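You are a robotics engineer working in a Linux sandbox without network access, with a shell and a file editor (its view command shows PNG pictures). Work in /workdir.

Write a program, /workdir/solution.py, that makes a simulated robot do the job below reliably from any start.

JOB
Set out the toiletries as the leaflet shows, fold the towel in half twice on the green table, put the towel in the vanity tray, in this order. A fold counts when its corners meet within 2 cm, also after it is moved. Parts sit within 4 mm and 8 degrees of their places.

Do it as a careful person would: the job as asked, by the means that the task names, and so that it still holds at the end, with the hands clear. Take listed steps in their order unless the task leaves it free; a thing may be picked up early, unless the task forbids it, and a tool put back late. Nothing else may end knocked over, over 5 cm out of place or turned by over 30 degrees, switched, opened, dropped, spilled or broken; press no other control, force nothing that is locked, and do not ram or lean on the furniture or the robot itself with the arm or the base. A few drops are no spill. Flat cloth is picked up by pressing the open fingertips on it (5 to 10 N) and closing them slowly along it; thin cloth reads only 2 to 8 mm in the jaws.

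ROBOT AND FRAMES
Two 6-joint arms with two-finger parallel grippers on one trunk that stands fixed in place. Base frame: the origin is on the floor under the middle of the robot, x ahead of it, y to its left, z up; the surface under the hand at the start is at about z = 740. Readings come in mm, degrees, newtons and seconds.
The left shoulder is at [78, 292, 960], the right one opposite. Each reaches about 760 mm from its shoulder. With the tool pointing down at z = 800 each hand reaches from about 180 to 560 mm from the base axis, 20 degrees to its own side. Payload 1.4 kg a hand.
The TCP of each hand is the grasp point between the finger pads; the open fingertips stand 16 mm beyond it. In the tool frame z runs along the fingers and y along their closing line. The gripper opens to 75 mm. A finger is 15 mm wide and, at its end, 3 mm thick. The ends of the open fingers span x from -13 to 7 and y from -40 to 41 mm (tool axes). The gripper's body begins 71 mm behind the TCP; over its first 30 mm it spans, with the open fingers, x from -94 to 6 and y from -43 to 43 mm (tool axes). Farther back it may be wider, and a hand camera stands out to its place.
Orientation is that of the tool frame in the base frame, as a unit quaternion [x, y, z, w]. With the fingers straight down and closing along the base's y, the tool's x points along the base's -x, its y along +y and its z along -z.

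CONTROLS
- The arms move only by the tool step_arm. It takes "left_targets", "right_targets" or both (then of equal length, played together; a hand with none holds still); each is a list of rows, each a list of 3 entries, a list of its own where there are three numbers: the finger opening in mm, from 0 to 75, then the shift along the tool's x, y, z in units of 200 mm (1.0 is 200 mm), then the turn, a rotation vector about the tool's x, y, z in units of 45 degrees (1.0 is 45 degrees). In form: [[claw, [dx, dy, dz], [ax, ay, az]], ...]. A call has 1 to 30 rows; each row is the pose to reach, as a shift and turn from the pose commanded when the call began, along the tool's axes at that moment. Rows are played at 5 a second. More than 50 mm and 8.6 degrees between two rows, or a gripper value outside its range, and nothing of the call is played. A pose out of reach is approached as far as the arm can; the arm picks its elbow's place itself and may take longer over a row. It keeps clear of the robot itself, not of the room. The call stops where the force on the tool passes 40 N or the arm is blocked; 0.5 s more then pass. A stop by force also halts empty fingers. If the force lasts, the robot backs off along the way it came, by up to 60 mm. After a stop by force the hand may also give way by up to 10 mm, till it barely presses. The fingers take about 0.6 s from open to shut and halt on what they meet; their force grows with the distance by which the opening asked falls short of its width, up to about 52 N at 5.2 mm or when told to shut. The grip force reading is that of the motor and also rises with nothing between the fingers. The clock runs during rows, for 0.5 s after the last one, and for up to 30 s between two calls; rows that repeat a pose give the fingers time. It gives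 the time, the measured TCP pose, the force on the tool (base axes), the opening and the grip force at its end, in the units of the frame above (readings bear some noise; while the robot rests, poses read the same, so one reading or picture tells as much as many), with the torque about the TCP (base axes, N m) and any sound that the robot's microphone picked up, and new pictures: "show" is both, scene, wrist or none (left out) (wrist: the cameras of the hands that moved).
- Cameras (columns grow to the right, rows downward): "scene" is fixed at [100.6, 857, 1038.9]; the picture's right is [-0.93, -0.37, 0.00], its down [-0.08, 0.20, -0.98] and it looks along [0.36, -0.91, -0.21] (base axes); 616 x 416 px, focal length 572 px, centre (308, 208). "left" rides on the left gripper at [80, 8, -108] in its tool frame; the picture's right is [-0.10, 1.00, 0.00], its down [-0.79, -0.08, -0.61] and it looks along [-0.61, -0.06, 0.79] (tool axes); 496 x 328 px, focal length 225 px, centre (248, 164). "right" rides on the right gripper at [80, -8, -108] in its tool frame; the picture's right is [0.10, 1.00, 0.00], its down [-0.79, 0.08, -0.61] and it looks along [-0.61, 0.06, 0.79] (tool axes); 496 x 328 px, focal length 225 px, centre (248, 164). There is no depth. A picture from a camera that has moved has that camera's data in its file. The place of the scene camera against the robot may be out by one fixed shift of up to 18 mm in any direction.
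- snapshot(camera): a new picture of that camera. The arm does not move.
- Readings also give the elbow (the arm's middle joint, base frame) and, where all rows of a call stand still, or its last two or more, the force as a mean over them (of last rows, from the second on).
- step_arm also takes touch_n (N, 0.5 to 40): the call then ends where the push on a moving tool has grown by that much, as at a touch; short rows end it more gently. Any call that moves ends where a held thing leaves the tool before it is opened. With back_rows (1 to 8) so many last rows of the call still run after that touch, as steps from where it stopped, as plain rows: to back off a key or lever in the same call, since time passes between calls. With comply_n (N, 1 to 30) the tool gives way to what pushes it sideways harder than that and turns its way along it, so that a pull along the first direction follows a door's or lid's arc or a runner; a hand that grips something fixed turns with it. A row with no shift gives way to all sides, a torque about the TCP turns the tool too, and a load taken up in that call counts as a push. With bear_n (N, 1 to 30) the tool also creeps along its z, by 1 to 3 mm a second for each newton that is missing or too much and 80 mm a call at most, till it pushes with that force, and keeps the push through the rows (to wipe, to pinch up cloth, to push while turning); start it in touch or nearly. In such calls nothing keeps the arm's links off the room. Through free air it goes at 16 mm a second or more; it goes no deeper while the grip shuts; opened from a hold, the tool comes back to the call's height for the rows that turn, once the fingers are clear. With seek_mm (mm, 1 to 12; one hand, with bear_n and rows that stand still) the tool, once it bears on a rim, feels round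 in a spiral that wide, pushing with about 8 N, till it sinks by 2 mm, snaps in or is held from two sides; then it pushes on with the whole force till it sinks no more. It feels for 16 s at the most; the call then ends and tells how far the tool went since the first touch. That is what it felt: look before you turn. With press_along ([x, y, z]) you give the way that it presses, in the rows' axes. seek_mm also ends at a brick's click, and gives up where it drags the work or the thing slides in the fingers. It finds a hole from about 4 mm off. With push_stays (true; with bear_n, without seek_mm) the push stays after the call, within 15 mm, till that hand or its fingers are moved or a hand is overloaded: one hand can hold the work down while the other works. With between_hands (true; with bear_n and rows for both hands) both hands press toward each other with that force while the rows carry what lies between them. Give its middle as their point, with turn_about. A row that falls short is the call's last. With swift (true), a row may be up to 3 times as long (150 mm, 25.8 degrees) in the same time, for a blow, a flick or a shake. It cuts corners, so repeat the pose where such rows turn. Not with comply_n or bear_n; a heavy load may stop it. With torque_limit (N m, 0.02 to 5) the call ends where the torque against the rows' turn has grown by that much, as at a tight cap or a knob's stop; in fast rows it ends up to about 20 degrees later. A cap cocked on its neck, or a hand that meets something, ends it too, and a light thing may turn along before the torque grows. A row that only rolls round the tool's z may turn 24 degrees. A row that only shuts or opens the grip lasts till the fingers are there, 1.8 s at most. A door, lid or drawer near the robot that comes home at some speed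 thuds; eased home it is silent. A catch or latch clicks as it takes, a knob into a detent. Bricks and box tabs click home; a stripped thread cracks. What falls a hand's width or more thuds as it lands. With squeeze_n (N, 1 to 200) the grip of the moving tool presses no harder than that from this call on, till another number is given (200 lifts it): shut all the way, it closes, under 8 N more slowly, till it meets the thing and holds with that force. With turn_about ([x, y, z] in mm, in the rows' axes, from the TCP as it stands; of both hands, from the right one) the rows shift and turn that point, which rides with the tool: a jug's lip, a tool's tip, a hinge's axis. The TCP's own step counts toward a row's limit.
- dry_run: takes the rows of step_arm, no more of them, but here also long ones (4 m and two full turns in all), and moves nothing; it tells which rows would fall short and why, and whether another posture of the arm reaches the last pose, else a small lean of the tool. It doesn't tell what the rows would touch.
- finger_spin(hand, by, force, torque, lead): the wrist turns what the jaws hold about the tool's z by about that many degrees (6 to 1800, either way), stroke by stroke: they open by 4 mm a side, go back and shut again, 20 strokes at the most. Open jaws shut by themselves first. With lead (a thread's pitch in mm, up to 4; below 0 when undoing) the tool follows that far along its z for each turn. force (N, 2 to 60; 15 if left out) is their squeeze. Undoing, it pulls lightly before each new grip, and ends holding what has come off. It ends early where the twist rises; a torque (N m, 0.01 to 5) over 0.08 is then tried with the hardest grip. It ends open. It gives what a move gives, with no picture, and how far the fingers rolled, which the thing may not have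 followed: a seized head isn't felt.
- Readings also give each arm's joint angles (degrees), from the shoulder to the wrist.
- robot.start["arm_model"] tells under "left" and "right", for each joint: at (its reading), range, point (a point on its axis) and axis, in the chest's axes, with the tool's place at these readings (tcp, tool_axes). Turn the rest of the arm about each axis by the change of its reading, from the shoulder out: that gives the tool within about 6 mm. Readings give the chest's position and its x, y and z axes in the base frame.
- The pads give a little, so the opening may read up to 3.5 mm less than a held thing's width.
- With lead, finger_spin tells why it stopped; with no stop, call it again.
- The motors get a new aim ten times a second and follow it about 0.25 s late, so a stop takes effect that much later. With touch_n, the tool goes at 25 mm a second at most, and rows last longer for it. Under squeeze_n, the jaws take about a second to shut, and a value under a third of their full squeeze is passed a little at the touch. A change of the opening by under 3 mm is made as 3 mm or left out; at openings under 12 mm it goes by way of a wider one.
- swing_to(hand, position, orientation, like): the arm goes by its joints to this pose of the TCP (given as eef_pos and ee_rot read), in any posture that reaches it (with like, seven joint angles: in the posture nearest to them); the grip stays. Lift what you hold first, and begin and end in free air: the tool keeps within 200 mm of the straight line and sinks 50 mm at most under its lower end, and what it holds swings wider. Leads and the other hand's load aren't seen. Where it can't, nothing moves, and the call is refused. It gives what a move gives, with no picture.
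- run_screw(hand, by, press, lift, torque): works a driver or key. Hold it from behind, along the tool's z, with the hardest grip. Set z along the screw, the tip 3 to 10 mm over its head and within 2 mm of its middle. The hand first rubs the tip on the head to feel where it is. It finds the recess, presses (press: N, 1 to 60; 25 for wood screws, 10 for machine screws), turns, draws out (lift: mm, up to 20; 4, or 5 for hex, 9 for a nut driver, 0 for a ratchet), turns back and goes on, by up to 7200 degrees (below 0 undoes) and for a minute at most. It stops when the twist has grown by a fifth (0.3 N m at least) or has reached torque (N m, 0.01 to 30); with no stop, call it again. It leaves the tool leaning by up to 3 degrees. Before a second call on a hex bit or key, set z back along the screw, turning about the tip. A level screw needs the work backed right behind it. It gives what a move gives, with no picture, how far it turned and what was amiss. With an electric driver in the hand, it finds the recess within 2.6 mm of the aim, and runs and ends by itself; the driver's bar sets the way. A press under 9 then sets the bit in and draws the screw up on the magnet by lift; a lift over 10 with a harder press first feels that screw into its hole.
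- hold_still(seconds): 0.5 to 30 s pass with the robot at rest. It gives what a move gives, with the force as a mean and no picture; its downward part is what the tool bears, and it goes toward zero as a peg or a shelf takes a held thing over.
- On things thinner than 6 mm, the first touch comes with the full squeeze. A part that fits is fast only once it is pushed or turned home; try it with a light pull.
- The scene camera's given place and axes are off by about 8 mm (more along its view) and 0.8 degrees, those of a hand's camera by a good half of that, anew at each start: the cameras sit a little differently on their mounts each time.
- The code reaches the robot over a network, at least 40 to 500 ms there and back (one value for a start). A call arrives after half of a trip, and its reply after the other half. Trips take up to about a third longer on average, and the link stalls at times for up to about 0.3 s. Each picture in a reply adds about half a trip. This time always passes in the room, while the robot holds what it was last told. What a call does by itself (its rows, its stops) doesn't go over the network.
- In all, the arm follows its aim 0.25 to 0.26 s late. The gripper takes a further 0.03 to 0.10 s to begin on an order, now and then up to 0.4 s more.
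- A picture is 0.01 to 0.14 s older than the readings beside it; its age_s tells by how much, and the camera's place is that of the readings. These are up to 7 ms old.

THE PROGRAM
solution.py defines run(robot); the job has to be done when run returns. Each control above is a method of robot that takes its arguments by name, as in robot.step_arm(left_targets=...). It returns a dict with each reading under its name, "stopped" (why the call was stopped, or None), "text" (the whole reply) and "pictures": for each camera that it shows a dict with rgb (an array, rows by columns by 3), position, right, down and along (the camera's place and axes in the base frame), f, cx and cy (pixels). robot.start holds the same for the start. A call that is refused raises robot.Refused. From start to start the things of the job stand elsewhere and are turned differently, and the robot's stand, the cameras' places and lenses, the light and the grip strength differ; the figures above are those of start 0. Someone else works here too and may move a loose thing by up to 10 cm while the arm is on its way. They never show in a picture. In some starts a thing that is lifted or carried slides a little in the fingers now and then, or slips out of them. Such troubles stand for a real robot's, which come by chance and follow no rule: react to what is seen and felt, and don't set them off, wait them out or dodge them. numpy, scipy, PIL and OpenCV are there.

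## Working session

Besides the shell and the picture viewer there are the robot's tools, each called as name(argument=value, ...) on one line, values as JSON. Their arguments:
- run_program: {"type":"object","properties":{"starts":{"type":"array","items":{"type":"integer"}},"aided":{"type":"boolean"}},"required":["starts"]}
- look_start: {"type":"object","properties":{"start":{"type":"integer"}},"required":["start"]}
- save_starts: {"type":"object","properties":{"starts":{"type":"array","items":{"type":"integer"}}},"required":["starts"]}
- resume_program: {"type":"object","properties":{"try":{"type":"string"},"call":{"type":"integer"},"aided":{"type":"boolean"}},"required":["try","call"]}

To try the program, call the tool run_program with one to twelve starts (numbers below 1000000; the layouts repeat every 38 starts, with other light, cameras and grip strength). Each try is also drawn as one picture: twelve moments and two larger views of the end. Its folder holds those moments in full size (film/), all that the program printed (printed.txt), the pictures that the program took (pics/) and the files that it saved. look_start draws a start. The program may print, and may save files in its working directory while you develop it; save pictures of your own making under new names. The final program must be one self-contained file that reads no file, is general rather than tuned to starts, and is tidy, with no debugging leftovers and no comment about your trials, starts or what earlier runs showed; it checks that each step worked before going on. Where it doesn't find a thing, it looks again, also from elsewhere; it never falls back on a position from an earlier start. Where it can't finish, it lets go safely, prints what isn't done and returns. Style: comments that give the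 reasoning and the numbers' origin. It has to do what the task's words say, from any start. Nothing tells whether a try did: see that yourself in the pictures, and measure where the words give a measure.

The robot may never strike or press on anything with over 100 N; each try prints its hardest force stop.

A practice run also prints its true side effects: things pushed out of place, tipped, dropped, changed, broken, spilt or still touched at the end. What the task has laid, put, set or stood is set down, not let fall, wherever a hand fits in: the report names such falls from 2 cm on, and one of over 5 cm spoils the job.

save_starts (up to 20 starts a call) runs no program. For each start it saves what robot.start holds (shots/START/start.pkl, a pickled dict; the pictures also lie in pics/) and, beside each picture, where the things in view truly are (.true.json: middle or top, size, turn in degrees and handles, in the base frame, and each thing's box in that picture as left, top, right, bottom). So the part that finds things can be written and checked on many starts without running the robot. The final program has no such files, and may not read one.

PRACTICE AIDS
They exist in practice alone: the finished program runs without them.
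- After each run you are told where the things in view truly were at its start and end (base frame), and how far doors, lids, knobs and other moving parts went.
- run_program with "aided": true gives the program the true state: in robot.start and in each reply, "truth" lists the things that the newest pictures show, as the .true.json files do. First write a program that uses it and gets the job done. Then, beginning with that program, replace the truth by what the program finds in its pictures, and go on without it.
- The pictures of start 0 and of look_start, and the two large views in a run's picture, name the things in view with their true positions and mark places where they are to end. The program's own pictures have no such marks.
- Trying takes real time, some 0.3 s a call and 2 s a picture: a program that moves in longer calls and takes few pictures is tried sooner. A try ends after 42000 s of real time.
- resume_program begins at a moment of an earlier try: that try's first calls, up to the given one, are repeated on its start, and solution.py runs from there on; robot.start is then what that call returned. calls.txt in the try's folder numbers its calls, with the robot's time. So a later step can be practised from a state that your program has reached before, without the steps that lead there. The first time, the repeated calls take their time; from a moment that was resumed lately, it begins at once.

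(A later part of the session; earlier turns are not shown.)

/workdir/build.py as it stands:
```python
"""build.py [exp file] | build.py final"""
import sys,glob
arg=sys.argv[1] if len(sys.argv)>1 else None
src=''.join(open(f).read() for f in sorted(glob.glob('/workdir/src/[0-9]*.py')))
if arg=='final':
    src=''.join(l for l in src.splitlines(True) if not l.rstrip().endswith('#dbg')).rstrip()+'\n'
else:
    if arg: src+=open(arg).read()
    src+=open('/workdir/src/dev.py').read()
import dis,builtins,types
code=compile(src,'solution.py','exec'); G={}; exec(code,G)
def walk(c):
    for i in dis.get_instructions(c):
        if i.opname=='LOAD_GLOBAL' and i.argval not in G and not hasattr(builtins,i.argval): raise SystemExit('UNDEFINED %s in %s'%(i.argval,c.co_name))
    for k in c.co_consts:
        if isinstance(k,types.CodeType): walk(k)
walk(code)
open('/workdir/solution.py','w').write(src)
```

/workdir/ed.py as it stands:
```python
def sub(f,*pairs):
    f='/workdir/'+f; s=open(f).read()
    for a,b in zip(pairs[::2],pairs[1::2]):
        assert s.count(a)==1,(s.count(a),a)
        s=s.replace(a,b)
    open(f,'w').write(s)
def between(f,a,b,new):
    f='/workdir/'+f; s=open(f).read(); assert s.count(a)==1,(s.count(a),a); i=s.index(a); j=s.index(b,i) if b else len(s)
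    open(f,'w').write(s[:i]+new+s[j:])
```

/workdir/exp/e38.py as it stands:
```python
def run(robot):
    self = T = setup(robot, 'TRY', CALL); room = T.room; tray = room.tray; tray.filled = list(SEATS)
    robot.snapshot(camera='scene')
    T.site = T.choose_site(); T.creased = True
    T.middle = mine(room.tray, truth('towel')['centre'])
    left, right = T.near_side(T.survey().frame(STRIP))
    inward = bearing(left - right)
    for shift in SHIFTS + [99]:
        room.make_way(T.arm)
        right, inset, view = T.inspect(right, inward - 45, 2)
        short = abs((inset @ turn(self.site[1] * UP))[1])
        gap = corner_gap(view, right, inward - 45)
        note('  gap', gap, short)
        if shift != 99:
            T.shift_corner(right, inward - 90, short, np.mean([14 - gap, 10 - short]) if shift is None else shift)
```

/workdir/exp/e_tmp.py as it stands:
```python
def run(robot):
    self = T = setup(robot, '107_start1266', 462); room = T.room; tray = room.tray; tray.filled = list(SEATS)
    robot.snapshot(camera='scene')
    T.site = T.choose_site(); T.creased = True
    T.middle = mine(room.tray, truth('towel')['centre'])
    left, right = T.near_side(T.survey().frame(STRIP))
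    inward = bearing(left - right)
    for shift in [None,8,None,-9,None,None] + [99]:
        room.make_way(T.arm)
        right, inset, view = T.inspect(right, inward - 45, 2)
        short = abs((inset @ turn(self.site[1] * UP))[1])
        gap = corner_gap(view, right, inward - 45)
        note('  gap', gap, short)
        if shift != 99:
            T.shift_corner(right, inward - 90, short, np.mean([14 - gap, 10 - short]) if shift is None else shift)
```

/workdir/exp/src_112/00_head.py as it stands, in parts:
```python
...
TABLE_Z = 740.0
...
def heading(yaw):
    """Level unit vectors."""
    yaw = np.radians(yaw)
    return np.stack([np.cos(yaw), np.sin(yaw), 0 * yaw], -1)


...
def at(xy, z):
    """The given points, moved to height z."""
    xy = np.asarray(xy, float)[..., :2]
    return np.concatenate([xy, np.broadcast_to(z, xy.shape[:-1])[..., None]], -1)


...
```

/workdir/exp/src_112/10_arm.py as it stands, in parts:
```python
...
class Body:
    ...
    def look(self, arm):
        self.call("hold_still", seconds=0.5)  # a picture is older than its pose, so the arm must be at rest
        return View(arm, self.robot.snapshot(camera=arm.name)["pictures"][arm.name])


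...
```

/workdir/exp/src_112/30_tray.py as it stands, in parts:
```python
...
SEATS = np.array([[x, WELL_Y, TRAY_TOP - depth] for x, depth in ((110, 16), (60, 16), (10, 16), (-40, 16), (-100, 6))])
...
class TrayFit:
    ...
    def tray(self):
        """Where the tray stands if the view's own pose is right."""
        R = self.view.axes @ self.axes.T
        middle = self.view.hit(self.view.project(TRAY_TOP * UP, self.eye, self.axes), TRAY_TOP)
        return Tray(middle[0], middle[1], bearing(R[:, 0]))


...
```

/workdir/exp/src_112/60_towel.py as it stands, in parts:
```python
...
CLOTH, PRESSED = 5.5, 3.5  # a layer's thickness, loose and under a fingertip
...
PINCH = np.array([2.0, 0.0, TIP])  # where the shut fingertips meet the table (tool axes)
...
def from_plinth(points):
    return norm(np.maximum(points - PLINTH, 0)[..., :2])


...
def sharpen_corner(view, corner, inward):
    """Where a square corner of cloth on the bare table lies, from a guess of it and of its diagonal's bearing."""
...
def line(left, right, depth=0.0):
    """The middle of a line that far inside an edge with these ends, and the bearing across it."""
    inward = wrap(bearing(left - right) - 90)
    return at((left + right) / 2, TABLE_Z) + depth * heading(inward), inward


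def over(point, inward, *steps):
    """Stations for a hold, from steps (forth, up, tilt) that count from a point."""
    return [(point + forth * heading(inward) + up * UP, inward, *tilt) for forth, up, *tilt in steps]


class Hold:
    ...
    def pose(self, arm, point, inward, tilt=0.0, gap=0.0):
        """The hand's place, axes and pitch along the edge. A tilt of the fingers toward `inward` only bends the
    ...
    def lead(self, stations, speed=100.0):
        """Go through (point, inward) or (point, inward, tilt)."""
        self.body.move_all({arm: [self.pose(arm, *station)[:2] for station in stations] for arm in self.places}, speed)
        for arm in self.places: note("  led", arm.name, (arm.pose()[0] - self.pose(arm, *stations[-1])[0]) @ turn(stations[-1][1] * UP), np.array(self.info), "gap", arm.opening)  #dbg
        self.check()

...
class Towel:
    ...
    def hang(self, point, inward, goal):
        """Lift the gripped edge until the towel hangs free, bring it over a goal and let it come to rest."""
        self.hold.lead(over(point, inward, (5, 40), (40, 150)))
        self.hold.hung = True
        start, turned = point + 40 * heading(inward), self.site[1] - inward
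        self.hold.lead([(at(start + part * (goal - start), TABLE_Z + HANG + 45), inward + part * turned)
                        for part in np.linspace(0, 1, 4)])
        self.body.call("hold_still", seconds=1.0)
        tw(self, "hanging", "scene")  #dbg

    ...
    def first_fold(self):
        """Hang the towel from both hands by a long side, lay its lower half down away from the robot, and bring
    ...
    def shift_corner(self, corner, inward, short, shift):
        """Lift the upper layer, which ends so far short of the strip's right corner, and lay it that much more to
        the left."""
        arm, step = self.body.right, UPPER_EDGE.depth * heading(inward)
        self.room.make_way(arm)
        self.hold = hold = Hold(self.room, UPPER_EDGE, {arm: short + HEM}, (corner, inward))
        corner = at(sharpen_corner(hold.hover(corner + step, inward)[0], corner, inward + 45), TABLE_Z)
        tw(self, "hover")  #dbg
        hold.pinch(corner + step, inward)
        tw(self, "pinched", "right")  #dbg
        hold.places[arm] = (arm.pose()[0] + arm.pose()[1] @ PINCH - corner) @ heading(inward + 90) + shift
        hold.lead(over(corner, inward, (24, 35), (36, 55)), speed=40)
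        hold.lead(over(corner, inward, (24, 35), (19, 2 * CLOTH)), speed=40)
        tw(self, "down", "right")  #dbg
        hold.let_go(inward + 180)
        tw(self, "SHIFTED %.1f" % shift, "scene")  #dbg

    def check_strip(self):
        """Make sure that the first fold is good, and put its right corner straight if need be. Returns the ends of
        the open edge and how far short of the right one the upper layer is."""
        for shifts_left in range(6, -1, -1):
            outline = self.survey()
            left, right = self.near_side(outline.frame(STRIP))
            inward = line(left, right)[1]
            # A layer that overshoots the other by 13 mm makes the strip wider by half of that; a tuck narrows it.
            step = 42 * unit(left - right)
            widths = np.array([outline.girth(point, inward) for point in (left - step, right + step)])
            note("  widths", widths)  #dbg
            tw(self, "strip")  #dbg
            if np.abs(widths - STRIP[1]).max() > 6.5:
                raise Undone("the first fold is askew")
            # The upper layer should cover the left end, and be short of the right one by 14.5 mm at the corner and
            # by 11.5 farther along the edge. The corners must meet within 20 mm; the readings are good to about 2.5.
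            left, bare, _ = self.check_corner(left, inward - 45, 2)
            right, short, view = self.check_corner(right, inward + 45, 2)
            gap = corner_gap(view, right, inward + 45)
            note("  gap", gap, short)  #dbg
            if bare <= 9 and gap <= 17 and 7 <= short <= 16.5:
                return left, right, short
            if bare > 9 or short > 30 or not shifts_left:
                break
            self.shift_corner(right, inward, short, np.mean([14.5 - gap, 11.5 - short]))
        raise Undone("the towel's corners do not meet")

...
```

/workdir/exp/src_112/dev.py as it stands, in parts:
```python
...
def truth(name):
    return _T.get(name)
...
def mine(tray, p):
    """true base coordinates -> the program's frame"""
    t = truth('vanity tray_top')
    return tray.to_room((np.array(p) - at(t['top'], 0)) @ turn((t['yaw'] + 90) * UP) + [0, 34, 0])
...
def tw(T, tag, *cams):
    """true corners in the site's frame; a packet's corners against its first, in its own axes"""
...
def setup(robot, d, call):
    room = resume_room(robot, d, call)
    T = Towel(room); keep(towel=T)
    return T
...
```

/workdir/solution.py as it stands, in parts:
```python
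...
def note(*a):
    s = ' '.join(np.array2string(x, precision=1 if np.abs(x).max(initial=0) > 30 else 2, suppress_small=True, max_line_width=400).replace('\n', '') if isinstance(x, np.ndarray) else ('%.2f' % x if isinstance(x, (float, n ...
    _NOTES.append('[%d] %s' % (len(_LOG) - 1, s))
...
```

```bash
cd /workdir && python3 - <<'E'
from ed import *
sub('src/60_towel.py',
'''        self.hold.lead(over(point, inward, (5, 40), (40, 150)))
        self.hold.hung = True
        start, turned = point + 40 * heading(inward), self.site[1] - inward
''','''        # An edge that passes under the plinth's corner would catch on it, so it is first drawn out from there.
        places = sorted(self.hold.places.values())
        edge = point + np.outer(np.linspace(places[0], places[-1], 30), heading(inward + 90))
        forth = next((way for way in range(5, 80, 5) if from_plinth(edge + way * heading(inward)).min() > 20), 80)
        self.hold.lead(over(point, inward, (5, 40), (forth, 42), (forth + 35, 150)))
        self.hold.hung = True
        start, turned = point + (forth + 35) * heading(inward), self.site[1] - inward
''',
'''        hold.lead(over(corner, inward, (24, 35), (36, 55)), speed=40)
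        hold.lead(over(corner, inward, (24, 35), (19, 2 * CLOTH)), speed=40)
''','''        hold.lead(over(corner, inward, (24, 35), (55, 72)), speed=40)
        corner = at(sharpen_corner(self.body.look(arm), corner, inward + 45), TABLE_Z)  # the pinch may have moved it
        hold.lead(over(corner, inward, (24, 35), (16, 2 * CLOTH)), speed=40)
''',
"        for shifts_left in range(6, -1, -1):\n", "        for shifts in range(6):\n",
'''            if bare <= 9 and gap <= 17 and 7 <= short <= 16.5:
''','''            if bare <= 9 and gap <= 17 and max(6.2 - 1.5 * shifts, 3) <= short <= 16.5:  # too little matters less
''',
"short > 30 or not shifts_left", "short > 30 or shifts == 5")
E
cat > exp/e39.py <<'E'
def run(robot):
    T = setup(robot, '112_start1288', 411); room = T.room; tray = room.tray; tray.filled = list(SEATS)
    robot.snapshot(camera='scene')
    T.middle = mine(room.tray, truth('towel')['centre'])
    T.spread = lambda: np.array([[-27.2, 524.1, 745.5], [266.3, 259.8, 745.5]])
    T.first_fold()
    left, right, short = T.check_strip()
    T.shift_corner(right, line(left, right)[1], short, 0.0)
    T.check_strip()
E
python3 build.py exp/e39.py
```

```text
(no output)
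```

resume_program(try="112_start1288", call=411, aided=true)

```text
start 1288: the program ran to its end; ended at 832 s after 85 calls; force stops 0; side effects: none; picture: runs/113_start1288/film.png
truly, at the start (base frame, mm): lotion bottle middle [498.0, 31.0, 779.0], turned -170.0 degrees; mouthwash bottle middle [346.0, 171.0, 779.0], turned -61.0 degrees; bath gel bottle middle [416.0, 131.0, 779.0], turned 146.0 degrees; dental kit middle [448.0, 84.0, 785.0], turned 20.0 degrees; wrapped soap middle [630.0, -22.0, 750.0], turned -7.0 degrees; towel middle [227.0, 544.0, 760.0], its own corners [[207.0, 569.0, 743.0], [317.0, 527.0, 743.0], [287.0, 434.0, 745.0], [108.0, 564.0, 743.0]], 31% lying open; green table top [431.0, 530.0, 740.0], turned -45.0 degrees; vanity tray top [538.0, 268.0, 746.0], turned -45.0 degrees; leaflet middle [693.0, 540.0, 873.0], turned -50.0 degrees; vanity tray middle [562.0, 244.0, 752.0], turned -45.0 degrees
truly, at the end (base frame, mm): lotion bottle middle [713.0, 248.0, 787.0], turned 154.0 degrees; mouthwash bottle middle [678.0, 213.0, 787.0], turned -20.0 degrees; bath gel bottle middle [642.0, 179.0, 787.0], turned -177.0 degrees; dental kit middle [607.0, 143.0, 793.0], turned 135.0 degrees; wrapped soap middle [565.0, 99.0, 768.0], turned 48.0 degrees; towel middle [260.0, 490.0, 747.0], its own corners [[130.0, 651.0, 748.0], [265.0, 281.0, 743.0], [270.0, 295.0, 759.0], [128.0, 638.0, 754.0]], 53% lying open; green table top [431.0, 530.0, 740.0], turned -45.0 degrees; vanity tray top [538.0, 268.0, 746.0], turned -45.0 degrees; vanity tray middle [562.0, 244.0, 752.0], turned -45.0 degrees
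 in check_strip
    right, short, view = self.check_corner(right, inward + 45, 2)
                         ~~~~~~~~~~~~~~~~~^^^^^^^^^^^^^^^^^^^^^^^
  File "solution.py", line 2251, in check_corner
    raise Undone("the towel's corners do not meet")
<run_path>.Undone: the towel's corners do not meet
```

```bash
cd /workdir; grep -v "corner \|inset\|run-up\|site\|hover" runs/113_start1288/notes.txt | cut -c1-150 | head -70; sed "s/TRY/107_start1266/; s/CALL/462/; s/SHIFTS/[None,8,None,-9,None,None]/" exp/e38.py > exp/e_tmp.py; python3 build.py exp/e_tmp.py
```

```text
[422]   tucks [0. 0.]
[425]   pinch left [ 1.52 -3.69  6.07] gap 2.90 [-1.9 -2.4  7.9] pitch -5 felt 2.50
[425]   pinch right [ 0.5  -0.25  2.62] gap 3.00 [-3.  -4.7  6. ] pitch 40 felt 4.22
[427] pinched [[51,253,3],[232,-99,3],[6,-215,14],[-170,129,16]] tips [[-166,122,10],[-1,-194,6]] D []
[428]   led left [-2.68 -3.22 -0.56] [ 0 -5  0] gap 2.60
[428]   led right [-3.74  0.99 -9.94] [ 0 40 40] gap 2.90
[429]   led left [-1.72 -2.62 -0.92] [ 0  0 32] gap 2.60
[429]   led right [-1.09  1.38 -1.8 ] [ 0 45 24] gap 2.60
[431] hanging [[-61,183,55],[-18,-190,49],[-23,-200,312],[-29,194,323]] tips [[-22,176,319],[-21,-177,314]] D [33, 11]
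[432]   led left [-0.63 -0.82  1.89] [ 0 -5  0] gap 2.60
[432]   led right [-1.62  1.22  1.09] [ 0 40 48] gap 2.60
[433]   led left [-0.43 -1.92  0.15] [ 0 -5  0] gap 2.60
[433]   led right [ 2.04 -0.23 -2.94] [ 0 40 16] gap 2.60
[438] coming back [[-5,199,12],[-10,-194,3],[55,-204,74],[55,189,87]] tips [[54,177,82],[57,-179,74]] D [61, 66]
[439]   led left [ 1.11 -1.65  1.33] [ 0 -5  0] gap 2.60
[439]   led right [3.19 1.53 4.78] [ 0 50  8] gap 2.60
[439] down [[-8,201,3],[-10,-194,3],[4,-175,20],[5,204,27]] tips [[3,192,22],[4,-150,22]] D [13, 23]
[442] FOLD1 [[-8,200,7],[-10,-195,3],[-9,-175,16],[-8,202,13]]   D [2, 20]
[455] shot 3 cover 0.54 [[124. 653. 747.] [256. 282. 743.] [251. 301. 756.] [123. 655. 753.]] 0.53
[455]   widths [143.3 142.6]
[455] strip [[-8,200,7],[-10,-195,3],[-9,-175,16],[-8,202,13]]   D [2, 20]
[461]   gap 19.96 23.44
[470]   pinch right [ 0.05 -1.67  2.99] gap 2.40 [-4.2 -6.6  6.7] pitch 50 felt 5.44
[471] pinched [[-8,200,7],[12,-190,3],[6,-172,10],[-8,202,14]] tips [[11,-147,10]] D [2, 19]
[472]   led right [-1.48 -1.18 -0.76] [ 0 50  8] gap 2.40
[475]   led right [ 1.38 -0.8   3.22] [ 0 50 16] gap 2.40
[476] down [[-8,199,8],[-4,-195,3],[21,-184,21],[-15,187,14]] tips [[15,-156,24]] D [13, 28]
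[479] SHIFTED -8.7 [[-8,199,8],[-6,-195,3],[3,-184,19],[-15,187,14]]   D [13, 15]
[490] shot 3 cover 0.54 [[124. 652. 748.] [260. 283. 743.] [265. 297. 759.] [122. 639. 754.]] 0.53
[490]   widths [144.2 144.2]
[490] strip [[-8,199,8],[-6,-195,3],[3,-184,19],[-15,187,14]]   D [13, 15]
[496] Traceback (most recent call last):
  File "solution.py", line 2478, in run
    try: _run(_Logged(robot))
         ~~~~^^^^^^^^^^^^^^^^
  File "solution.py", line 2443, in run
    left, right, short = T.check_strip()
                         ~~~~~~~~~~~~~^^
  File "solution.py", line 2289, in check_strip
    right, short, view = self.check_corner(right, inward + 45, 2)
                         ~~~~~~~~~~~~~~~~~^^^^^^^^^^^^^^^^^^^^^^^
  File "solution.py", line 2251, in check_corner
    raise Undone("the towel's corners do not meet")
<run_path>.Undone: the towel's corners do not meet

[496] real 194.24 cpu 4.15
```

resume_program(try="107_start1266", call=462, aided=true)

```text
start 1266: the program ran to its end; ended at 990 s after 157 calls; force stops 0; side effects: none; picture: runs/114_start1266/film.png
truly, at the start (base frame, mm): lotion bottle middle [290.0, 30.0, 779.0], turned -125.0 degrees; mouthwash bottle middle [487.0, 19.0, 779.0], turned 154.0 degrees; bath gel bottle middle [298.0, -378.0, 779.0], turned -109.0 degrees; dental kit middle [380.0, -458.0, 785.0], turned -127.0 degrees; wrapped soap middle [368.0, -540.0, 750.0], turned -67.0 degrees; towel middle [415.0, 198.0, 761.0], its own corners [[430.0, 236.0, 743.0], [464.0, 119.0, 744.0], [377.0, 79.0, 743.0], [354.0, 315.0, 743.0]], 31% lying open; green table top [580.0, 20.0, 740.0], turned -90.0 degrees; vanity tray top [470.0, -241.0, 746.0], turned -90.0 degrees; vanity tray middle [470.0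, -275.0, 752.0], turned -90.0 degrees
truly, at the end (base frame, mm): lotion bottle middle [580.0, -379.0, 787.0], turned 158.0 degrees; mouthwash bottle middle [529.0, -378.0, 787.0], turned 100.0 degrees; bath gel bottle middle [479.0, -378.0, 787.0], turned -89.0 degrees; dental kit middle [431.0, -378.0, 793.0], turned -90.0 degrees; wrapped soap middle [370.0, -380.0, 768.0], turned -44.0 degrees; towel middle [362.0, 243.0, 747.0], its own corners [[328.0, 449.0, 748.0], [262.0, 62.0, 743.0], [263.0, 76.0, 756.0], [322.0, 435.0, 755.0]], 52% lying open; green table top [580.0, 20.0, 740.0], turned -90.0 degrees; vanity tray top [470.0, -241.0, 746.0], turned -90.0 degrees; vanity tray middle [470.0, -275.0, 752.0], turned -90.0 degrees
```

```bash
cd /workdir; grep -E "SHIFTED|\]   gap|pinch |Fail" runs/114_start1266/notes.txt | cut -c1-150 | head -70
```

```text
[481]   gap 16.70 13.46
[490]   pinch right [ 1.29  4.16 -0.47] gap 2.50 [-3.2 -2.4  6.1] pitch 5 felt -0.11
[499] SHIFTED -3.1 [[-19,200,9],[-15,-197,3],[-15,-184,14],[-18,198,15]]   D [2, 12]
[504]   gap 13.21 10.96
[513]   pinch right [-1.74 -1.5  -0.98] gap 3.10 [-3.2 -1.1  6.6] pitch 5 felt -0.18
[522] SHIFTED 8.0 [[-19,200,10],[-17,-196,3],[-23,-181,13],[-18,198,15]]   D [2, 16]
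[527]   gap 15.57 10.98
[536]   pinch right [-2.01 -0.82 -1.22] gap 2.70 [-4.9 -3.5  5.9] pitch 5 felt -0.17
[545] SHIFTED -1.3 [[-20,199,10],[-21,-196,3],[-20,-185,16],[-19,194,15]]   D [5, 10]
[550]   gap 13.09 9.95
[559]   pinch right [1.35 2.14 1.75] gap 2.90 [-3.3 -3.4  6.9] pitch 5 felt -0.00
[568] SHIFTED -9.0 [[-21,193,9],[-19,-198,3],[-15,-192,17],[-22,183,15]]   D [10, 8]
[573]   gap 10.99 5.83
[582]   pinch right [-0.87 -1.31 -0.56] gap 2.70 [-3.5 -1.9  5.9] pitch 5 felt -0.20
[591] SHIFTED 3.6 [[-21,193,8],[-18,-199,3],[-16,-190,17],[-24,178,15]]   D [15, 9]
[596]   gap 13.44 8.84
[605]   pinch right [-1.24 -0.5  -0.84] gap 3.40 [-2.8 -1.5  5.4] pitch 5 felt -0.20
[614] SHIFTED 0.9 [[-21,193,8],[-19,-199,3],[-20,-185,16],[-24,178,15]]   D [15, 14]
[619]   gap 16.92 12.41
```

```bash
cd /workdir && python3 - <<'E'
from ed import *
between('src/60_towel.py', "        hold.places[arm] = (arm.pose()[0] + arm.pose()[1] @ PINCH - corner)", '        tw(self, "down", "right")',
'''        gripped = (arm.pose()[0] + arm.pose()[1] @ PINCH - corner) @ heading(inward + 90)
        hold.places[arm] = gripped + 4  # the lift takes up that much of the edge, and must not pull at its other end
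        hold.lead(over(corner, inward, (24, 35), (34, 50)), speed=40)
        hold.places[arm] = gripped + shift
        hold.lead(over(corner, inward, (24, 35), (19, 2 * CLOTH)), speed=40)
''')
E
python3 build.py exp/e_tmp.py
```

```text
(no output)
```

resume_program(try="107_start1266", call=462, aided=true)

```text
start 1266: the program ran to its end; ended at 972 s after 145 calls; force stops 0; side effects: none; picture: runs/115_start1266/film.png
truly, at the start (base frame, mm): lotion bottle middle [290.0, 30.0, 779.0], turned -125.0 degrees; mouthwash bottle middle [487.0, 19.0, 779.0], turned 154.0 degrees; bath gel bottle middle [298.0, -378.0, 779.0], turned -109.0 degrees; dental kit middle [380.0, -458.0, 785.0], turned -127.0 degrees; wrapped soap middle [368.0, -540.0, 750.0], turned -67.0 degrees; towel middle [415.0, 198.0, 761.0], its own corners [[430.0, 236.0, 743.0], [464.0, 119.0, 744.0], [377.0, 79.0, 743.0], [354.0, 315.0, 743.0]], 31% lying open; green table top [580.0, 20.0, 740.0], turned -90.0 degrees; vanity tray top [470.0, -241.0, 746.0], turned -90.0 degrees; vanity tray middle [470.0, -275.0, 752.0], turned -90.0 degrees
truly, at the end (base frame, mm): lotion bottle middle [580.0, -379.0, 787.0], turned 158.0 degrees; mouthwash bottle middle [529.0, -378.0, 787.0], turned 100.0 degrees; bath gel bottle middle [479.0, -378.0, 787.0], turned -89.0 degrees; dental kit middle [431.0, -378.0, 793.0], turned -90.0 degrees; wrapped soap middle [370.0, -380.0, 768.0], turned -44.0 degrees; towel middle [362.0, 249.0, 746.0], its own corners [[330.0, 454.0, 750.0], [261.0, 65.0, 743.0], [261.0, 74.0, 752.0], [331.0, 451.0, 755.0]], 52% lying open; green table top [580.0, 20.0, 740.0], turned -90.0 degrees; vanity tray top [470.0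, -241.0, 746.0], turned -90.0 degrees; vanity tray middle [470.0, -275.0, 752.0], turned -90.0 degrees
```

```bash
cd /workdir; grep -E "SHIFTED|\]   gap|pinch |Fail" runs/115_start1266/notes.txt | cut -c1-150 | head -70
```

```text
[481]   gap 16.75 12.45
[490]   pinch right [-0.71  2.58  0.31] gap 2.30 [-4.  -2.6  6.1] pitch 5 felt -0.02
[497] SHIFTED -2.6 [[-19,200,9],[-15,-196,3],[-20,-179,13],[-16,204,14]]   D [6, 17]
[502]   gap 14.15 12.97
[511]   pinch right [-1.34 -1.21 -0.94] gap 2.70 [-4.1 -3.5  6.5] pitch 5 felt 0.29
[518] SHIFTED 8.0 [[-19,200,9],[-15,-196,3],[-22,-175,11],[-16,204,14]]   D [6, 21]
[523]   gap 18.56 14.50
[532]   pinch right [-1.16  0.49 -1.07] gap 3.40 [-4.9 -2.4  5.8] pitch 5 felt 0.24
[539] SHIFTED -4.5 [[-19,200,9],[-16,-197,3],[-22,-184,10],[-16,203,14]]   D [5, 15]
[544]   gap 13.49 9.99
[553]   pinch right [-2.05 -1.81 -1.07] gap 4.20 [-4.5 -2.8  6. ] pitch 5 felt -0.11
[560] SHIFTED -9.0 [[-20,199,10],[-17,-196,3],[-19,-193,15],[-17,196,15]]   D [4, 3]
[565]   gap 8.72 2.96
[574]   pinch right [ 0.52  1.24 -0.59] gap 2.70 [-3.9 -2.1  6. ] pitch 5 felt -0.14
[581] SHIFTED 6.2 [[-20,199,10],[-18,-197,3],[-19,-187,15],[-18,196,15]]   D [3, 10]
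[586]   gap 11.51 6.95
[595]   pinch right [-1.87 -0.9  -0.89] gap 3.10 [-4.5 -2.8  5.8] pitch 5 felt -0.03
[602] SHIFTED 2.8 [[-20,199,10],[-20,-196,3],[-22,-188,12],[-18,196,15]]   D [3, 9]
[607]   gap 11.79 6.97
```

```bash
cd /workdir && python3 build.py final && awk 'length>120' solution.py | wc -l; grep -c "dbg\|note(" solution.py; cp solution.py exp/final_116.txt; cp -r src exp/src_116; ls -d runs/*_start1289 runs/*_start129? runs/*_start130? 2>/dev/null
```

```text
0
0
```

run_program(starts=[1289,1290,1291,1292,1293,1294,1295,1296,1297,1298,1299,1300])

```text
start 1289: the program ran to its end; ended at 853 s after 477 calls; force stops 0; side effects: none; picture: runs/116_start1289/film.png
truly, at the start (base frame, mm): lotion bottle middle [468.0, -318.0, 779.0], turned 162.0 degrees; mouthwash bottle middle [342.0, -114.0, 779.0], turned 21.0 degrees; bath gel bottle middle [355.0, 53.0, 779.0], turned -141.0 degrees; dental kit middle [432.0, 57.0, 785.0], turned 46.0 degrees; wrapped soap middle [332.0, -245.0, 750.0], turned -83.0 degrees; towel middle [448.0, 294.0, 761.0], its own corners [[448.0, 334.0, 743.0], [525.0, 232.0, 743.0], [462.0, 184.0, 751.0], [349.0, 374.0, 743.0]], 28% lying open; green table top [630.0, 170.0, 740.0], turned -90.0 degrees; vanity tray top [520.0, -91.0, 746.0], turned -90.0 degrees; vanity tray middle [520.0, -125.0, 752.0], turned -90.0 degrees
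truly, at the end (base frame, mm): lotion bottle middle [629.0, -227.0, 787.0], turned 165.0 degrees; mouthwash bottle middle [581.0, -228.0, 787.0], turned -6.0 degrees; bath gel bottle middle [530.0, -228.0, 787.0], turned -173.0 degrees; dental kit middle [480.0, -228.0, 793.0], turned -90.0 degrees; wrapped soap middle [419.0, -229.0, 768.0], turned -110.0 degrees; towel middle [477.0, -91.0, 759.0], its own corners [[411.0, 2.0, 749.0], [411.0, -1.0, 770.0], [415.0, 8.0, 767.0], [412.0, 4.0, 758.0]], 26% lying open; green table top [630.0, 170.0, 740.0], turned -90.0 degrees; vanity tray top [520.0, -91.0, 746.0], turned -90.0 degrees; vanity tray middle [520.0, -125.0, 752.0], turned -90.0 degrees

start 1290: the program ran to its end; ended at 1021 s after 608 calls; force stops 0; side effects: none; picture: runs/116_start1290/film.png
truly, at the start (base frame, mm): lotion bottle middle [565.0, 117.0, 779.0], turned -154.0 degrees; mouthwash bottle middle [439.0, 0.0, 779.0], turned -74.0 degrees; bath gel bottle middle [440.0, 117.0, 779.0], turned -169.0 degrees; dental kit middle [474.0, -355.0, 785.0], turned -162.0 degrees; wrapped soap middle [431.0, -202.0, 750.0], turned 60.0 degrees; towel middle [560.0, 332.0, 761.0], its own corners [[561.0, 367.0, 743.0], [618.0, 254.0, 744.0], [551.0, 223.0, 774.0], [471.0, 428.0, 743.0]], 28% lying open; green table top [730.0, 170.0, 740.0], turned -90.0 degrees; vanity tray top [620.0, -91.0, 746.0], turned -90.0 degrees; vanity tray middle [620.0, -125.0, 752.0], turned -90.0 degrees
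truly, at the end (base frame, mm): lotion bottle middle [730.0, -229.0, 787.0], turned -178.0 degrees; mouthwash bottle middle [680.0, -228.0, 787.0], turned -111.0 degrees; bath gel bottle middle [629.0, -229.0, 787.0], turned 150.0 degrees; dental kit middle [581.0, -229.0, 793.0], turned -90.0 degrees; wrapped soap middle [520.0, -230.0, 768.0], turned 50.0 degrees; towel middle [580.0, -90.0, 759.0], its own corners [[512.0, 4.0, 749.0], [513.0, -1.0, 773.0], [526.0, 14.0, 769.0], [513.0, 3.0, 759.0]], 26% lying open; green table top [730.0, 170.0, 740.0], turned -90.0 degrees; vanity tray top [620.0, -91.0, 746.0], turned -90.0 degrees

start 1291: the program ran to its end; ended at 924 s after 532 calls; force stops 0; side effects: none; picture: runs/116_start1291/film.png
truly, at the start (base frame, mm): lotion bottle middle [378.0, 153.0, 779.0], turned 120.0 degrees; mouthwash bottle middle [480.0, 79.0, 779.0], turned -18.0 degrees; bath gel bottle middle [318.0, -22.0, 779.0], turned 179.0 degrees; dental kit middle [314.0, -119.0, 785.0], turned -113.0 degrees; wrapped soap middle [319.0, -251.0, 750.0], turned -123.0 degrees; towel middle [481.0, 334.0, 761.0], its own corners [[477.0, 370.0, 743.0], [559.0, 271.0, 743.0], [507.0, 224.0, 750.0], [376.0, 407.0, 743.0]], 28% lying open; green table top [630.0, 170.0, 740.0], turned -90.0 degrees; vanity tray top [520.0, -91.0, 746.0], turned -90.0 degrees; vanity tray middle [520.0, -125.0, 752.0], turned -90.0 degrees
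truly, at the end (base frame, mm): lotion bottle middle [629.0, -229.0, 787.0], turned 64.0 degrees; mouthwash bottle middle [581.0, -228.0, 787.0], turned -42.0 degrees; bath gel bottle middle [531.0, -228.0, 787.0], turned 135.0 degrees; dental kit middle [479.0, -229.0, 793.0], turned -90.0 degrees; wrapped soap middle [420.0, -229.0, 768.0], turned -165.0 degrees; towel middle [475.0, -95.0, 759.0], its own corners [[410.0, -1.0, 749.0], [409.0, -7.0, 771.0], [410.0, 5.0, 762.0], [410.0, 0.0, 755.0]], 26% lying open; green table top [630.0, 170.0, 740.0], turned -90.0 degrees; vanity tray top [520.0, -91.0, 746.0], turned -90.0 degrees; vanity tray middle [520.0, -125.0, 752.0], turned -90.0 degrees

start 1292: the program ran to its end; ended at 1002 s after 542 calls; force stops 0; side effects: none; picture: runs/116_start1292/film.png
truly, at the start (base frame, mm): lotion bottle middle [371.0, 185.0, 779.0], turned 177.0 degrees; mouthwash bottle middle [467.0, 154.0, 779.0], turned 16.0 degrees; bath gel bottle middle [321.0, -171.0, 779.0], turned -171.0 degrees; dental kit middle [473.0, -358.0, 785.0], turned 52.0 degrees; wrapped soap middle [318.0, 3.0, 750.0], turned -2.0 degrees; towel middle [483.0, 265.0, 760.0], its own corners [[502.0, 305.0, 743.0], [526.0, 184.0, 744.0], [438.0, 149.0, 744.0], [431.0, 386.0, 743.0]], 31% lying open; green table top [630.0, 170.0, 740.0], turned -90.0 degrees; vanity tray top [520.0, -91.0, 746.0], turned -90.0 degrees; vanity tray middle [520.0, -125.0, 752.0], turned -90.0 degrees
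truly, at the end (base frame, mm): lotion bottle middle [629.0, -228.0, 787.0], turned 118.0 degrees; mouthwash bottle middle [581.0, -227.0, 787.0], turned -17.0 degrees; bath gel bottle middle [531.0, -229.0, 787.0], turned 154.0 degrees; dental kit middle [479.0, -229.0, 793.0], turned 90.0 degrees; wrapped soap middle [421.0, -229.0, 768.0], turned -63.0 degrees; towel middle [484.0, -93.0, 759.0], its own corners [[416.0, 0.0, 749.0], [417.0, -7.0, 769.0], [422.0, 5.0, 763.0], [414.0, 1.0, 756.0]], 26% lying open; green table top [630.0, 170.0, 740.0], turned -90.0 degrees; vanity tray top [520.0, -91.0, 746.0], turned -90.0 degrees; vanity tray middle [520.0, -125.0, 752.0], turned -90.0 degrees

start 1293: the program ran to its end; ended at 1078 s after 641 calls; force stops 0; side effects: none; picture: runs/116_start1293/film.png
truly, at the start (base frame, mm): lotion bottle middle [430.0, 69.0, 779.0], turned 90.0 degrees; mouthwash bottle middle [443.0, -75.0, 779.0], turned 164.0 degrees; bath gel bottle middle [449.0, -278.0, 779.0], turned 85.0 degrees; dental kit middle [400.0, -146.0, 785.0], turned -89.0 degrees; wrapped soap middle [544.0, -404.0, 750.0], turned -158.0 degrees; towel middle [536.0, 372.0, 762.0], its own corners [[544.0, 408.0, 743.0], [600.0, 292.0, 743.0], [539.0, 264.0, 770.0], [454.0, 470.0, 743.0]], 30% lying open; green table top [730.0, 170.0, 740.0], turned -90.0 degrees; vanity tray top [620.0, -91.0, 746.0], turned -90.0 degrees; vanity tray middle [620.0, -125.0, 752.0], turned -90.0 degrees
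truly, at the end (base frame, mm): lotion bottle middle [731.0, -229.0, 787.0], turned 41.0 degrees; mouthwash bottle middle [680.0, -229.0, 787.0], turned -180.0 degrees; bath gel bottle middle [630.0, -229.0, 787.0], turned 87.0 degrees; dental kit middle [581.0, -228.0, 793.0], turned -90.0 degrees; wrapped soap middle [521.0, -229.0, 768.0], turned -178.0 degrees; towel middle [577.0, -99.0, 760.0], its own corners [[514.0, -10.0, 749.0], [515.0, -6.0, 779.0], [507.0, -4.0, 761.0], [512.0, -9.0, 755.0]], 25% lying open; green table top [730.0, 170.0, 740.0], turned -90.0 degrees; vanity tray top [620.0, -91.0, 746.0], turned -90.0 degrees

start 1294: the program ran to its end; ended at 937 s after 520 calls; force stops 0; side effects: none; picture: runs/116_start1294/film.png
truly, at the start (base frame, mm): lotion bottle middle [329.0, -387.0, 779.0], turned 47.0 degrees; mouthwash bottle middle [305.0, 117.0, 779.0], turned 123.0 degrees; bath gel bottle middle [391.0, 57.0, 779.0], turned -28.0 degrees; dental kit middle [236.0, -207.0, 785.0], turned 74.0 degrees; wrapped soap middle [214.0, -274.0, 750.0], turned -172.0 degrees; towel middle [309.0, 242.0, 759.0], its own corners [[315.0, 272.0, 743.0], [362.0, 170.0, 744.0], [271.0, 117.0, 743.0], [235.0, 356.0, 743.0]], 32% lying open; green table top [530.0, 120.0, 740.0], turned -90.0 degrees; vanity tray top [420.0, -141.0, 746.0], turned -90.0 degrees; vanity tray middle [420.0, -175.0, 752.0], turned -90.0 degrees; leaflet middle [695.0, -27.0, 873.0], turned -86.0 degrees
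truly, at the end (base frame, mm): lotion bottle middle [531.0, -279.0, 787.0], turned 66.0 degrees; mouthwash bottle middle [480.0, -279.0, 787.0], turned 63.0 degrees; bath gel bottle middle [429.0, -278.0, 787.0], turned -77.0 degrees; dental kit middle [379.0, -279.0, 793.0], turned 90.0 degrees; wrapped soap middle [319.0, -279.0, 768.0], turned -148.0 degrees; towel middle [391.0, -144.0, 760.0], its own corners [[327.0, -46.0, 749.0], [333.0, -53.0, 773.0], [337.0, -40.0, 768.0], [329.0, -46.0, 757.0]], 26% lying open; green table top [530.0, 120.0, 740.0], turned -90.0 degrees; vanity tray top [420.0, -141.0, 746.0], turned -90.0 degrees; vanity tray middle [420.0, -175.0, 752.0], turned -90.0 degrees

start 1295: the program ran to its end; ended at 2177 s after 1203 calls; force stops 0; side effects: none; picture: runs/116_start1295/film.png
truly, at the start (base frame, mm): lotion bottle middle [403.0, 119.0, 779.0], turned -58.0 degrees; mouthwash bottle middle [442.0, -349.0, 779.0], turned -98.0 degrees; bath gel bottle middle [524.0, 89.0, 779.0], turned -15.0 degrees; dental kit middle [383.0, -205.0, 785.0], turned 98.0 degrees; wrapped soap middle [372.0, -386.0, 750.0], turned 74.0 degrees; towel middle [537.0, 314.0, 761.0], its own corners [[525.0, 342.0, 743.0], [629.0, 270.0, 743.0], [586.0, 215.0, 754.0], [420.0, 358.0, 743.0]], 29% lying open; green table top [680.0, 120.0, 740.0], turned -90.0 degrees; vanity tray top [570.0, -141.0, 746.0], turned -90.0 degrees; vanity tray middle [570.0, -175.0, 752.0], turned -90.0 degrees
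truly, at the end (base frame, mm): lotion bottle middle [680.0, -278.0, 787.0], turned -114.0 degrees; mouthwash bottle middle [629.0, -278.0, 787.0], turned -86.0 degrees; bath gel bottle middle [580.0, -279.0, 787.0], turned -52.0 degrees; dental kit middle [530.0, -278.0, 793.0], turned 91.0 degrees; wrapped soap middle [470.0, -278.0, 768.0], turned 90.0 degrees; towel middle [526.0, -139.0, 758.0], its own corners [[466.0, -43.0, 774.0], [468.0, -41.0, 769.0], [466.0, -44.0, 761.0], [461.0, -54.0, 772.0]], 26% lying open; green table top [680.0, 120.0, 740.0], turned -90.0 degrees; vanity tray top [570.0, -141.0, 746.0], turned -90.0 degrees; vanity tray middle [570.0, -175.0, 752.0], turned -90.0 degrees

start 1296: the program ran to its end; ended at 864 s after 490 calls; force stops 0; side effects: none; picture: runs/116_start1296/film.png
truly, at the start (base frame, mm): lotion bottle middle [428.0, -17.0, 779.0], turned 111.0 degrees; mouthwash bottle middle [376.0, -220.0, 779.0], turned -85.0 degrees; bath gel bottle middle [363.0, -148.0, 779.0], turned -58.0 degrees; dental kit middle [375.0, 35.0, 785.0], turned 71.0 degrees; wrapped soap middle [450.0, -449.0, 750.0], turned -15.0 degrees; towel middle [557.0, 177.0, 761.0], its own corners [[560.0, 204.0, 742.0], [613.0, 96.0, 744.0], [534.0, 76.0, 773.0], [476.0, 278.0, 743.0]], 28% lying open; green table top [680.0, 70.0, 740.0], turned -90.0 degrees; vanity tray top [570.0, -191.0, 746.0], turned -90.0 degrees; vanity tray middle [570.0, -225.0, 752.0], turned -90.0 degrees
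truly, at the end (base frame, mm): lotion bottle middle [680.0, -329.0, 787.0], turned 64.0 degrees; mouthwash bottle middle [631.0, -329.0, 787.0], turned -94.0 degrees; bath gel bottle middle [580.0, -328.0, 787.0], turned -85.0 degrees; dental kit middle [530.0, -329.0, 793.0], turned 91.0 degrees; wrapped soap middle [469.0, -328.0, 768.0], turned -1.0 degrees; towel middle [531.0, -198.0, 759.0], its own corners [[465.0, -104.0, 749.0], [465.0, -111.0, 770.0], [466.0, -97.0, 760.0], [465.0, -108.0, 755.0]], 26% lying open; vanity tray top [570.0, -191.0, 746.0], turned -90.0 degrees; vanity tray middle [570.0, -225.0, 752.0], turned -90.0 degrees

start 1297: the program ran to its end; ended at 735 s after 479 calls; force stops 0; side effects: none; picture: runs/116_start1297/film.png
truly, at the start (base frame, mm): lotion bottle middle [373.0, -16.0, 779.0], turned 157.0 degrees; mouthwash bottle middle [424.0, 128.0, 779.0], turned 86.0 degrees; bath gel bottle middle [393.0, -82.0, 779.0], turned 153.0 degrees; dental kit middle [385.0, -136.0, 785.0], turned -83.0 degrees; wrapped soap middle [479.0, -381.0, 750.0], turned -97.0 degrees; towel middle [518.0, 202.0, 762.0], its own corners [[519.0, 236.0, 743.0], [584.0, 131.0, 744.0], [510.0, 98.0, 772.0], [426.0, 290.0, 743.0]], 28% lying open; green table top [680.0, 120.0, 740.0], turned -90.0 degrees; vanity tray top [570.0, -141.0, 746.0], turned -90.0 degrees
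truly, at the end (base frame, mm): lotion bottle middle [681.0, -279.0, 787.0], turned 136.0 degrees; mouthwash bottle middle [630.0, -279.0, 787.0], turned 30.0 degrees; bath gel bottle middle [580.0, -279.0, 787.0], turned -138.0 degrees; dental kit middle [531.0, -279.0, 793.0], turned -91.0 degrees; wrapped soap middle [470.0, -279.0, 768.0], turned -81.0 degrees; towel middle [524.0, -147.0, 759.0], its own corners [[460.0, -55.0, 749.0], [457.0, -57.0, 772.0], [458.0, -50.0, 761.0], [459.0, -53.0, 755.0]], 25% lying open; green table top [680.0, 120.0, 740.0], turned -90.0 degrees; vanity tray top [570.0, -141.0, 746.0], turned -90.0 degrees; vanity tray middle [570.0, -175.0, 752.0], turned -90.0 degrees

start 1298: the program ran to its end; ended at 858 s after 486 calls; force stops 0; side effects: none; picture: runs/116_start1298/film.png
truly, at the start (base frame, mm): lotion bottle middle [419.0, 54.0, 779.0], turned 118.0 degrees; mouthwash bottle middle [395.0, -52.0, 779.0], turned 39.0 degrees; bath gel bottle middle [389.0, -157.0, 779.0], turned 139.0 degrees; dental kit middle [361.0, -311.0, 785.0], turned 155.0 degrees; wrapped soap middle [481.0, -402.0, 750.0], turned -109.0 degrees; towel middle [566.0, 309.0, 762.0], its own corners [[571.0, 336.0, 743.0], [628.0, 226.0, 743.0], [555.0, 202.0, 773.0], [486.0, 399.0, 743.0]], 28% lying open; green table top [680.0, 120.0, 740.0], turned -90.0 degrees; vanity tray top [570.0, -141.0, 746.0], turned -90.0 degrees; vanity tray middle [570.0, -175.0, 752.0], turned -90.0 degrees
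truly, at the end (base frame, mm): lotion bottle middle [680.0, -279.0, 787.0], turned 70.0 degrees; mouthwash bottle middle [630.0, -279.0, 787.0], turned 6.0 degrees; bath gel bottle middle [580.0, -279.0, 787.0], turned 110.0 degrees; dental kit middle [531.0, -279.0, 793.0], turned 90.0 degrees; wrapped soap middle [471.0, -278.0, 768.0], turned -92.0 degrees; towel middle [527.0, -150.0, 759.0], its own corners [[457.0, -59.0, 749.0], [458.0, -69.0, 772.0], [458.0, -52.0, 760.0], [459.0, -59.0, 754.0]], 25% lying open; green table top [680.0, 120.0, 740.0], turned -90.0 degrees; vanity tray top [570.0, -141.0, 746.0], turned -90.0 degrees; vanity tray middle [570.0, -175.0, 752.0], turned -90.0 degrees

start 1299: the program ran to its end; ended at 900 s after 580 calls; force stops 0; side effects: none; picture: runs/116_start1299/film.png
truly, at the start (base frame, mm): lotion bottle middle [452.0, 135.0, 779.0], turned -22.0 degrees; mouthwash bottle middle [364.0, -148.0, 779.0], turned 84.0 degrees; bath gel bottle middle [369.0, -233.0, 779.0], turned 98.0 degrees; dental kit middle [385.0, -371.0, 785.0], turned 83.0 degrees; wrapped soap middle [443.0, 44.0, 750.0], turned -172.0 degrees; towel middle [533.0, 317.0, 760.0], its own corners [[525.0, 355.0, 743.0], [621.0, 281.0, 744.0], [591.0, 218.0, 752.0], [421.0, 371.0, 743.0]], 32% lying open; green table top [680.0, 120.0, 740.0], turned -90.0 degrees; vanity tray top [570.0, -141.0, 746.0], turned -90.0 degrees; vanity tray middle [570.0, -175.0, 752.0], turned -90.0 degrees
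truly, at the end (base frame, mm): lotion bottle middle [681.0, -278.0, 787.0], turned -69.0 degrees; mouthwash bottle middle [630.0, -279.0, 787.0], turned 47.0 degrees; bath gel bottle middle [581.0, -278.0, 787.0], turned 82.0 degrees; dental kit middle [529.0, -277.0, 793.0], turned 90.0 degrees; wrapped soap middle [470.0, -278.0, 768.0], turned 152.0 degrees; towel middle [528.0, -147.0, 759.0], its own corners [[464.0, -57.0, 749.0], [458.0, -55.0, 770.0], [465.0, -50.0, 761.0], [463.0, -57.0, 755.0]], 25% lying open; green table top [680.0, 120.0, 740.0], turned -90.0 degrees; vanity tray top [570.0, -141.0, 746.0], turned -90.0 degrees; vanity tray middle [570.0, -175.0, 752.0], turned -90.0 degrees

start 1300: the program ran to its end; ended at 1333 s after 706 calls; force stops 0; side effects: none; picture: runs/116_start1300/film.png
truly, at the start (base frame, mm): lotion bottle middle [355.0, 163.0, 779.0], turned -175.0 degrees; mouthwash bottle middle [454.0, -271.0, 779.0], turned 134.0 degrees; bath gel bottle middle [281.0, 43.0, 779.0], turned -135.0 degrees; dental kit middle [293.0, 140.0, 785.0], turned -155.0 degrees; wrapped soap middle [267.0, -69.0, 750.0], turned -138.0 degrees; towel middle [401.0, 327.0, 762.0], its own corners [[397.0, 363.0, 743.0], [496.0, 282.0, 743.0], [444.0, 231.0, 761.0], [295.0, 384.0, 743.0]], 29% lying open; green table top [580.0, 220.0, 740.0], turned -90.0 degrees; vanity tray top [470.0, -41.0, 746.0], turned -90.0 degrees; vanity tray middle [470.0, -75.0, 752.0], turned -90.0 degrees
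truly, at the end (base frame, mm): lotion bottle middle [579.0, -178.0, 787.0], turned 156.0 degrees; mouthwash bottle middle [531.0, -177.0, 787.0], turned 139.0 degrees; bath gel bottle middle [481.0, -178.0, 787.0], turned 172.0 degrees; dental kit middle [430.0, -178.0, 793.0], turned 92.0 degrees; wrapped soap middle [369.0, -179.0, 768.0], turned 143.0 degrees; towel middle [426.0, -49.0, 760.0], its own corners [[359.0, 42.0, 749.0], [353.0, 35.0, 770.0], [358.0, 49.0, 760.0], [361.0, 42.0, 755.0]], 26% lying open; green table top [580.0, 220.0, 740.0], turned -90.0 degrees; vanity tray top [470.0, -41.0, 746.0], turned -90.0 degrees; vanity tray middle [470.0, -75.0, 752.0], turned -90.0 degrees
```

```bash
cd /workdir && cmp solution.py exp/final_116.txt && echo same; wc -l solution.py; ls runs | tail -15; for d in runs/116_start*; do echo $d $(wc -l < $d/calls.txt) $(grep -cE "left the tool" $d/calls.txt) $(grep -cE "leant|blocked" $d/calls.txt); done; ls runs/116_start1295; cat slips.py | head -40
```

```text
same
2358 solution.py
113_start1288
114_start1266
115_start1266
116_start1289
116_start1290
116_start1291
116_start1292
116_start1293
116_start1294
116_start1295
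116_start1296
116_start1297
116_start1298
116_start1299
116_start1300
runs/116_start1289 477 0 0
runs/116_start1290 608 0 0
runs/116_start1291 532 0 0
runs/116_start1292 542 0 0
runs/116_start1293 641 0 0
runs/116_start1294 520 0 0
runs/116_start1295 1203 0 0
runs/116_start1296 490 0 0
runs/116_start1297 479 0 0
runs/116_start1298 486 0 0
runs/116_start1299 580 0 0
runs/116_start1300 706 0 0
calls.txt
film
film.png
pics
printed.txt
solution.py
import glob,pickle,numpy as np,sys,os,re
n=0;tot=0
for f in sorted(glob.glob('runs/0[1-7]*/log.pkl')):
    d=os.path.dirname(f)
    notes=open(d+'/notes.txt').read() if os.path.exists(d+'/notes.txt') else ''
    if 'gripped' not in notes: continue
    tot+=1
    if not re.search('TROUBLE.*(left the tool|slipped)',notes): continue
    L=pickle.load(open(f,'rb'))
    g=[(int(m.group(1)),m.group(2)) for m in re.finditer(r'\[(\d+)\] gripped ([a-z ]+?) [\d.]',notes)]
    pl=[(int(m.group(1)),m.group(2)) for m in re.finditer(r'\[(\d+)\] plan (.*)',notes)]
    for i,(nm,k,r) in enumerate(L):
        if isinstance(r,dict) and r.get('stopped') and 'left the tool' in r['stopped']:
            gg=[x for x in g if x[0]<=i]
            if not gg or i-gg[-1][0]>40: continue
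            side='left' if 'left_targets' in k else 'right'
            j=gg[-1][0]; p0=np.array(L[j][2][side+'_eef_pos']); p1=np.array(r[side+'_eef_pos'])
            name=gg[-1][1]
            def tr(rng):
                for a in rng:
                    if isinstance(L[a][2],dict):
                        for t in L[a][2].get('truth') or []:
                            if name in t['name'] and 'middle' in t: return np.array(t['middle'])
            a=tr(range(j,-1,-1)); b=tr(range(i+3,len(L)))
            print(d[5:],name,'#%d'%len(gg),side,[x for x in pl if x[0]<=i][-1][1].split('pitch')[1][:7],'calls',i-j,'dt %.1f'%(r['time_s']-L[j][2]['time_s']),'moved',(p1-p0).round(),'from',a,'to',b, 'STOP' if 'Stopped' in open(d+'/printed.txt').read() else '')
            n+=1
print(n,tot)
```

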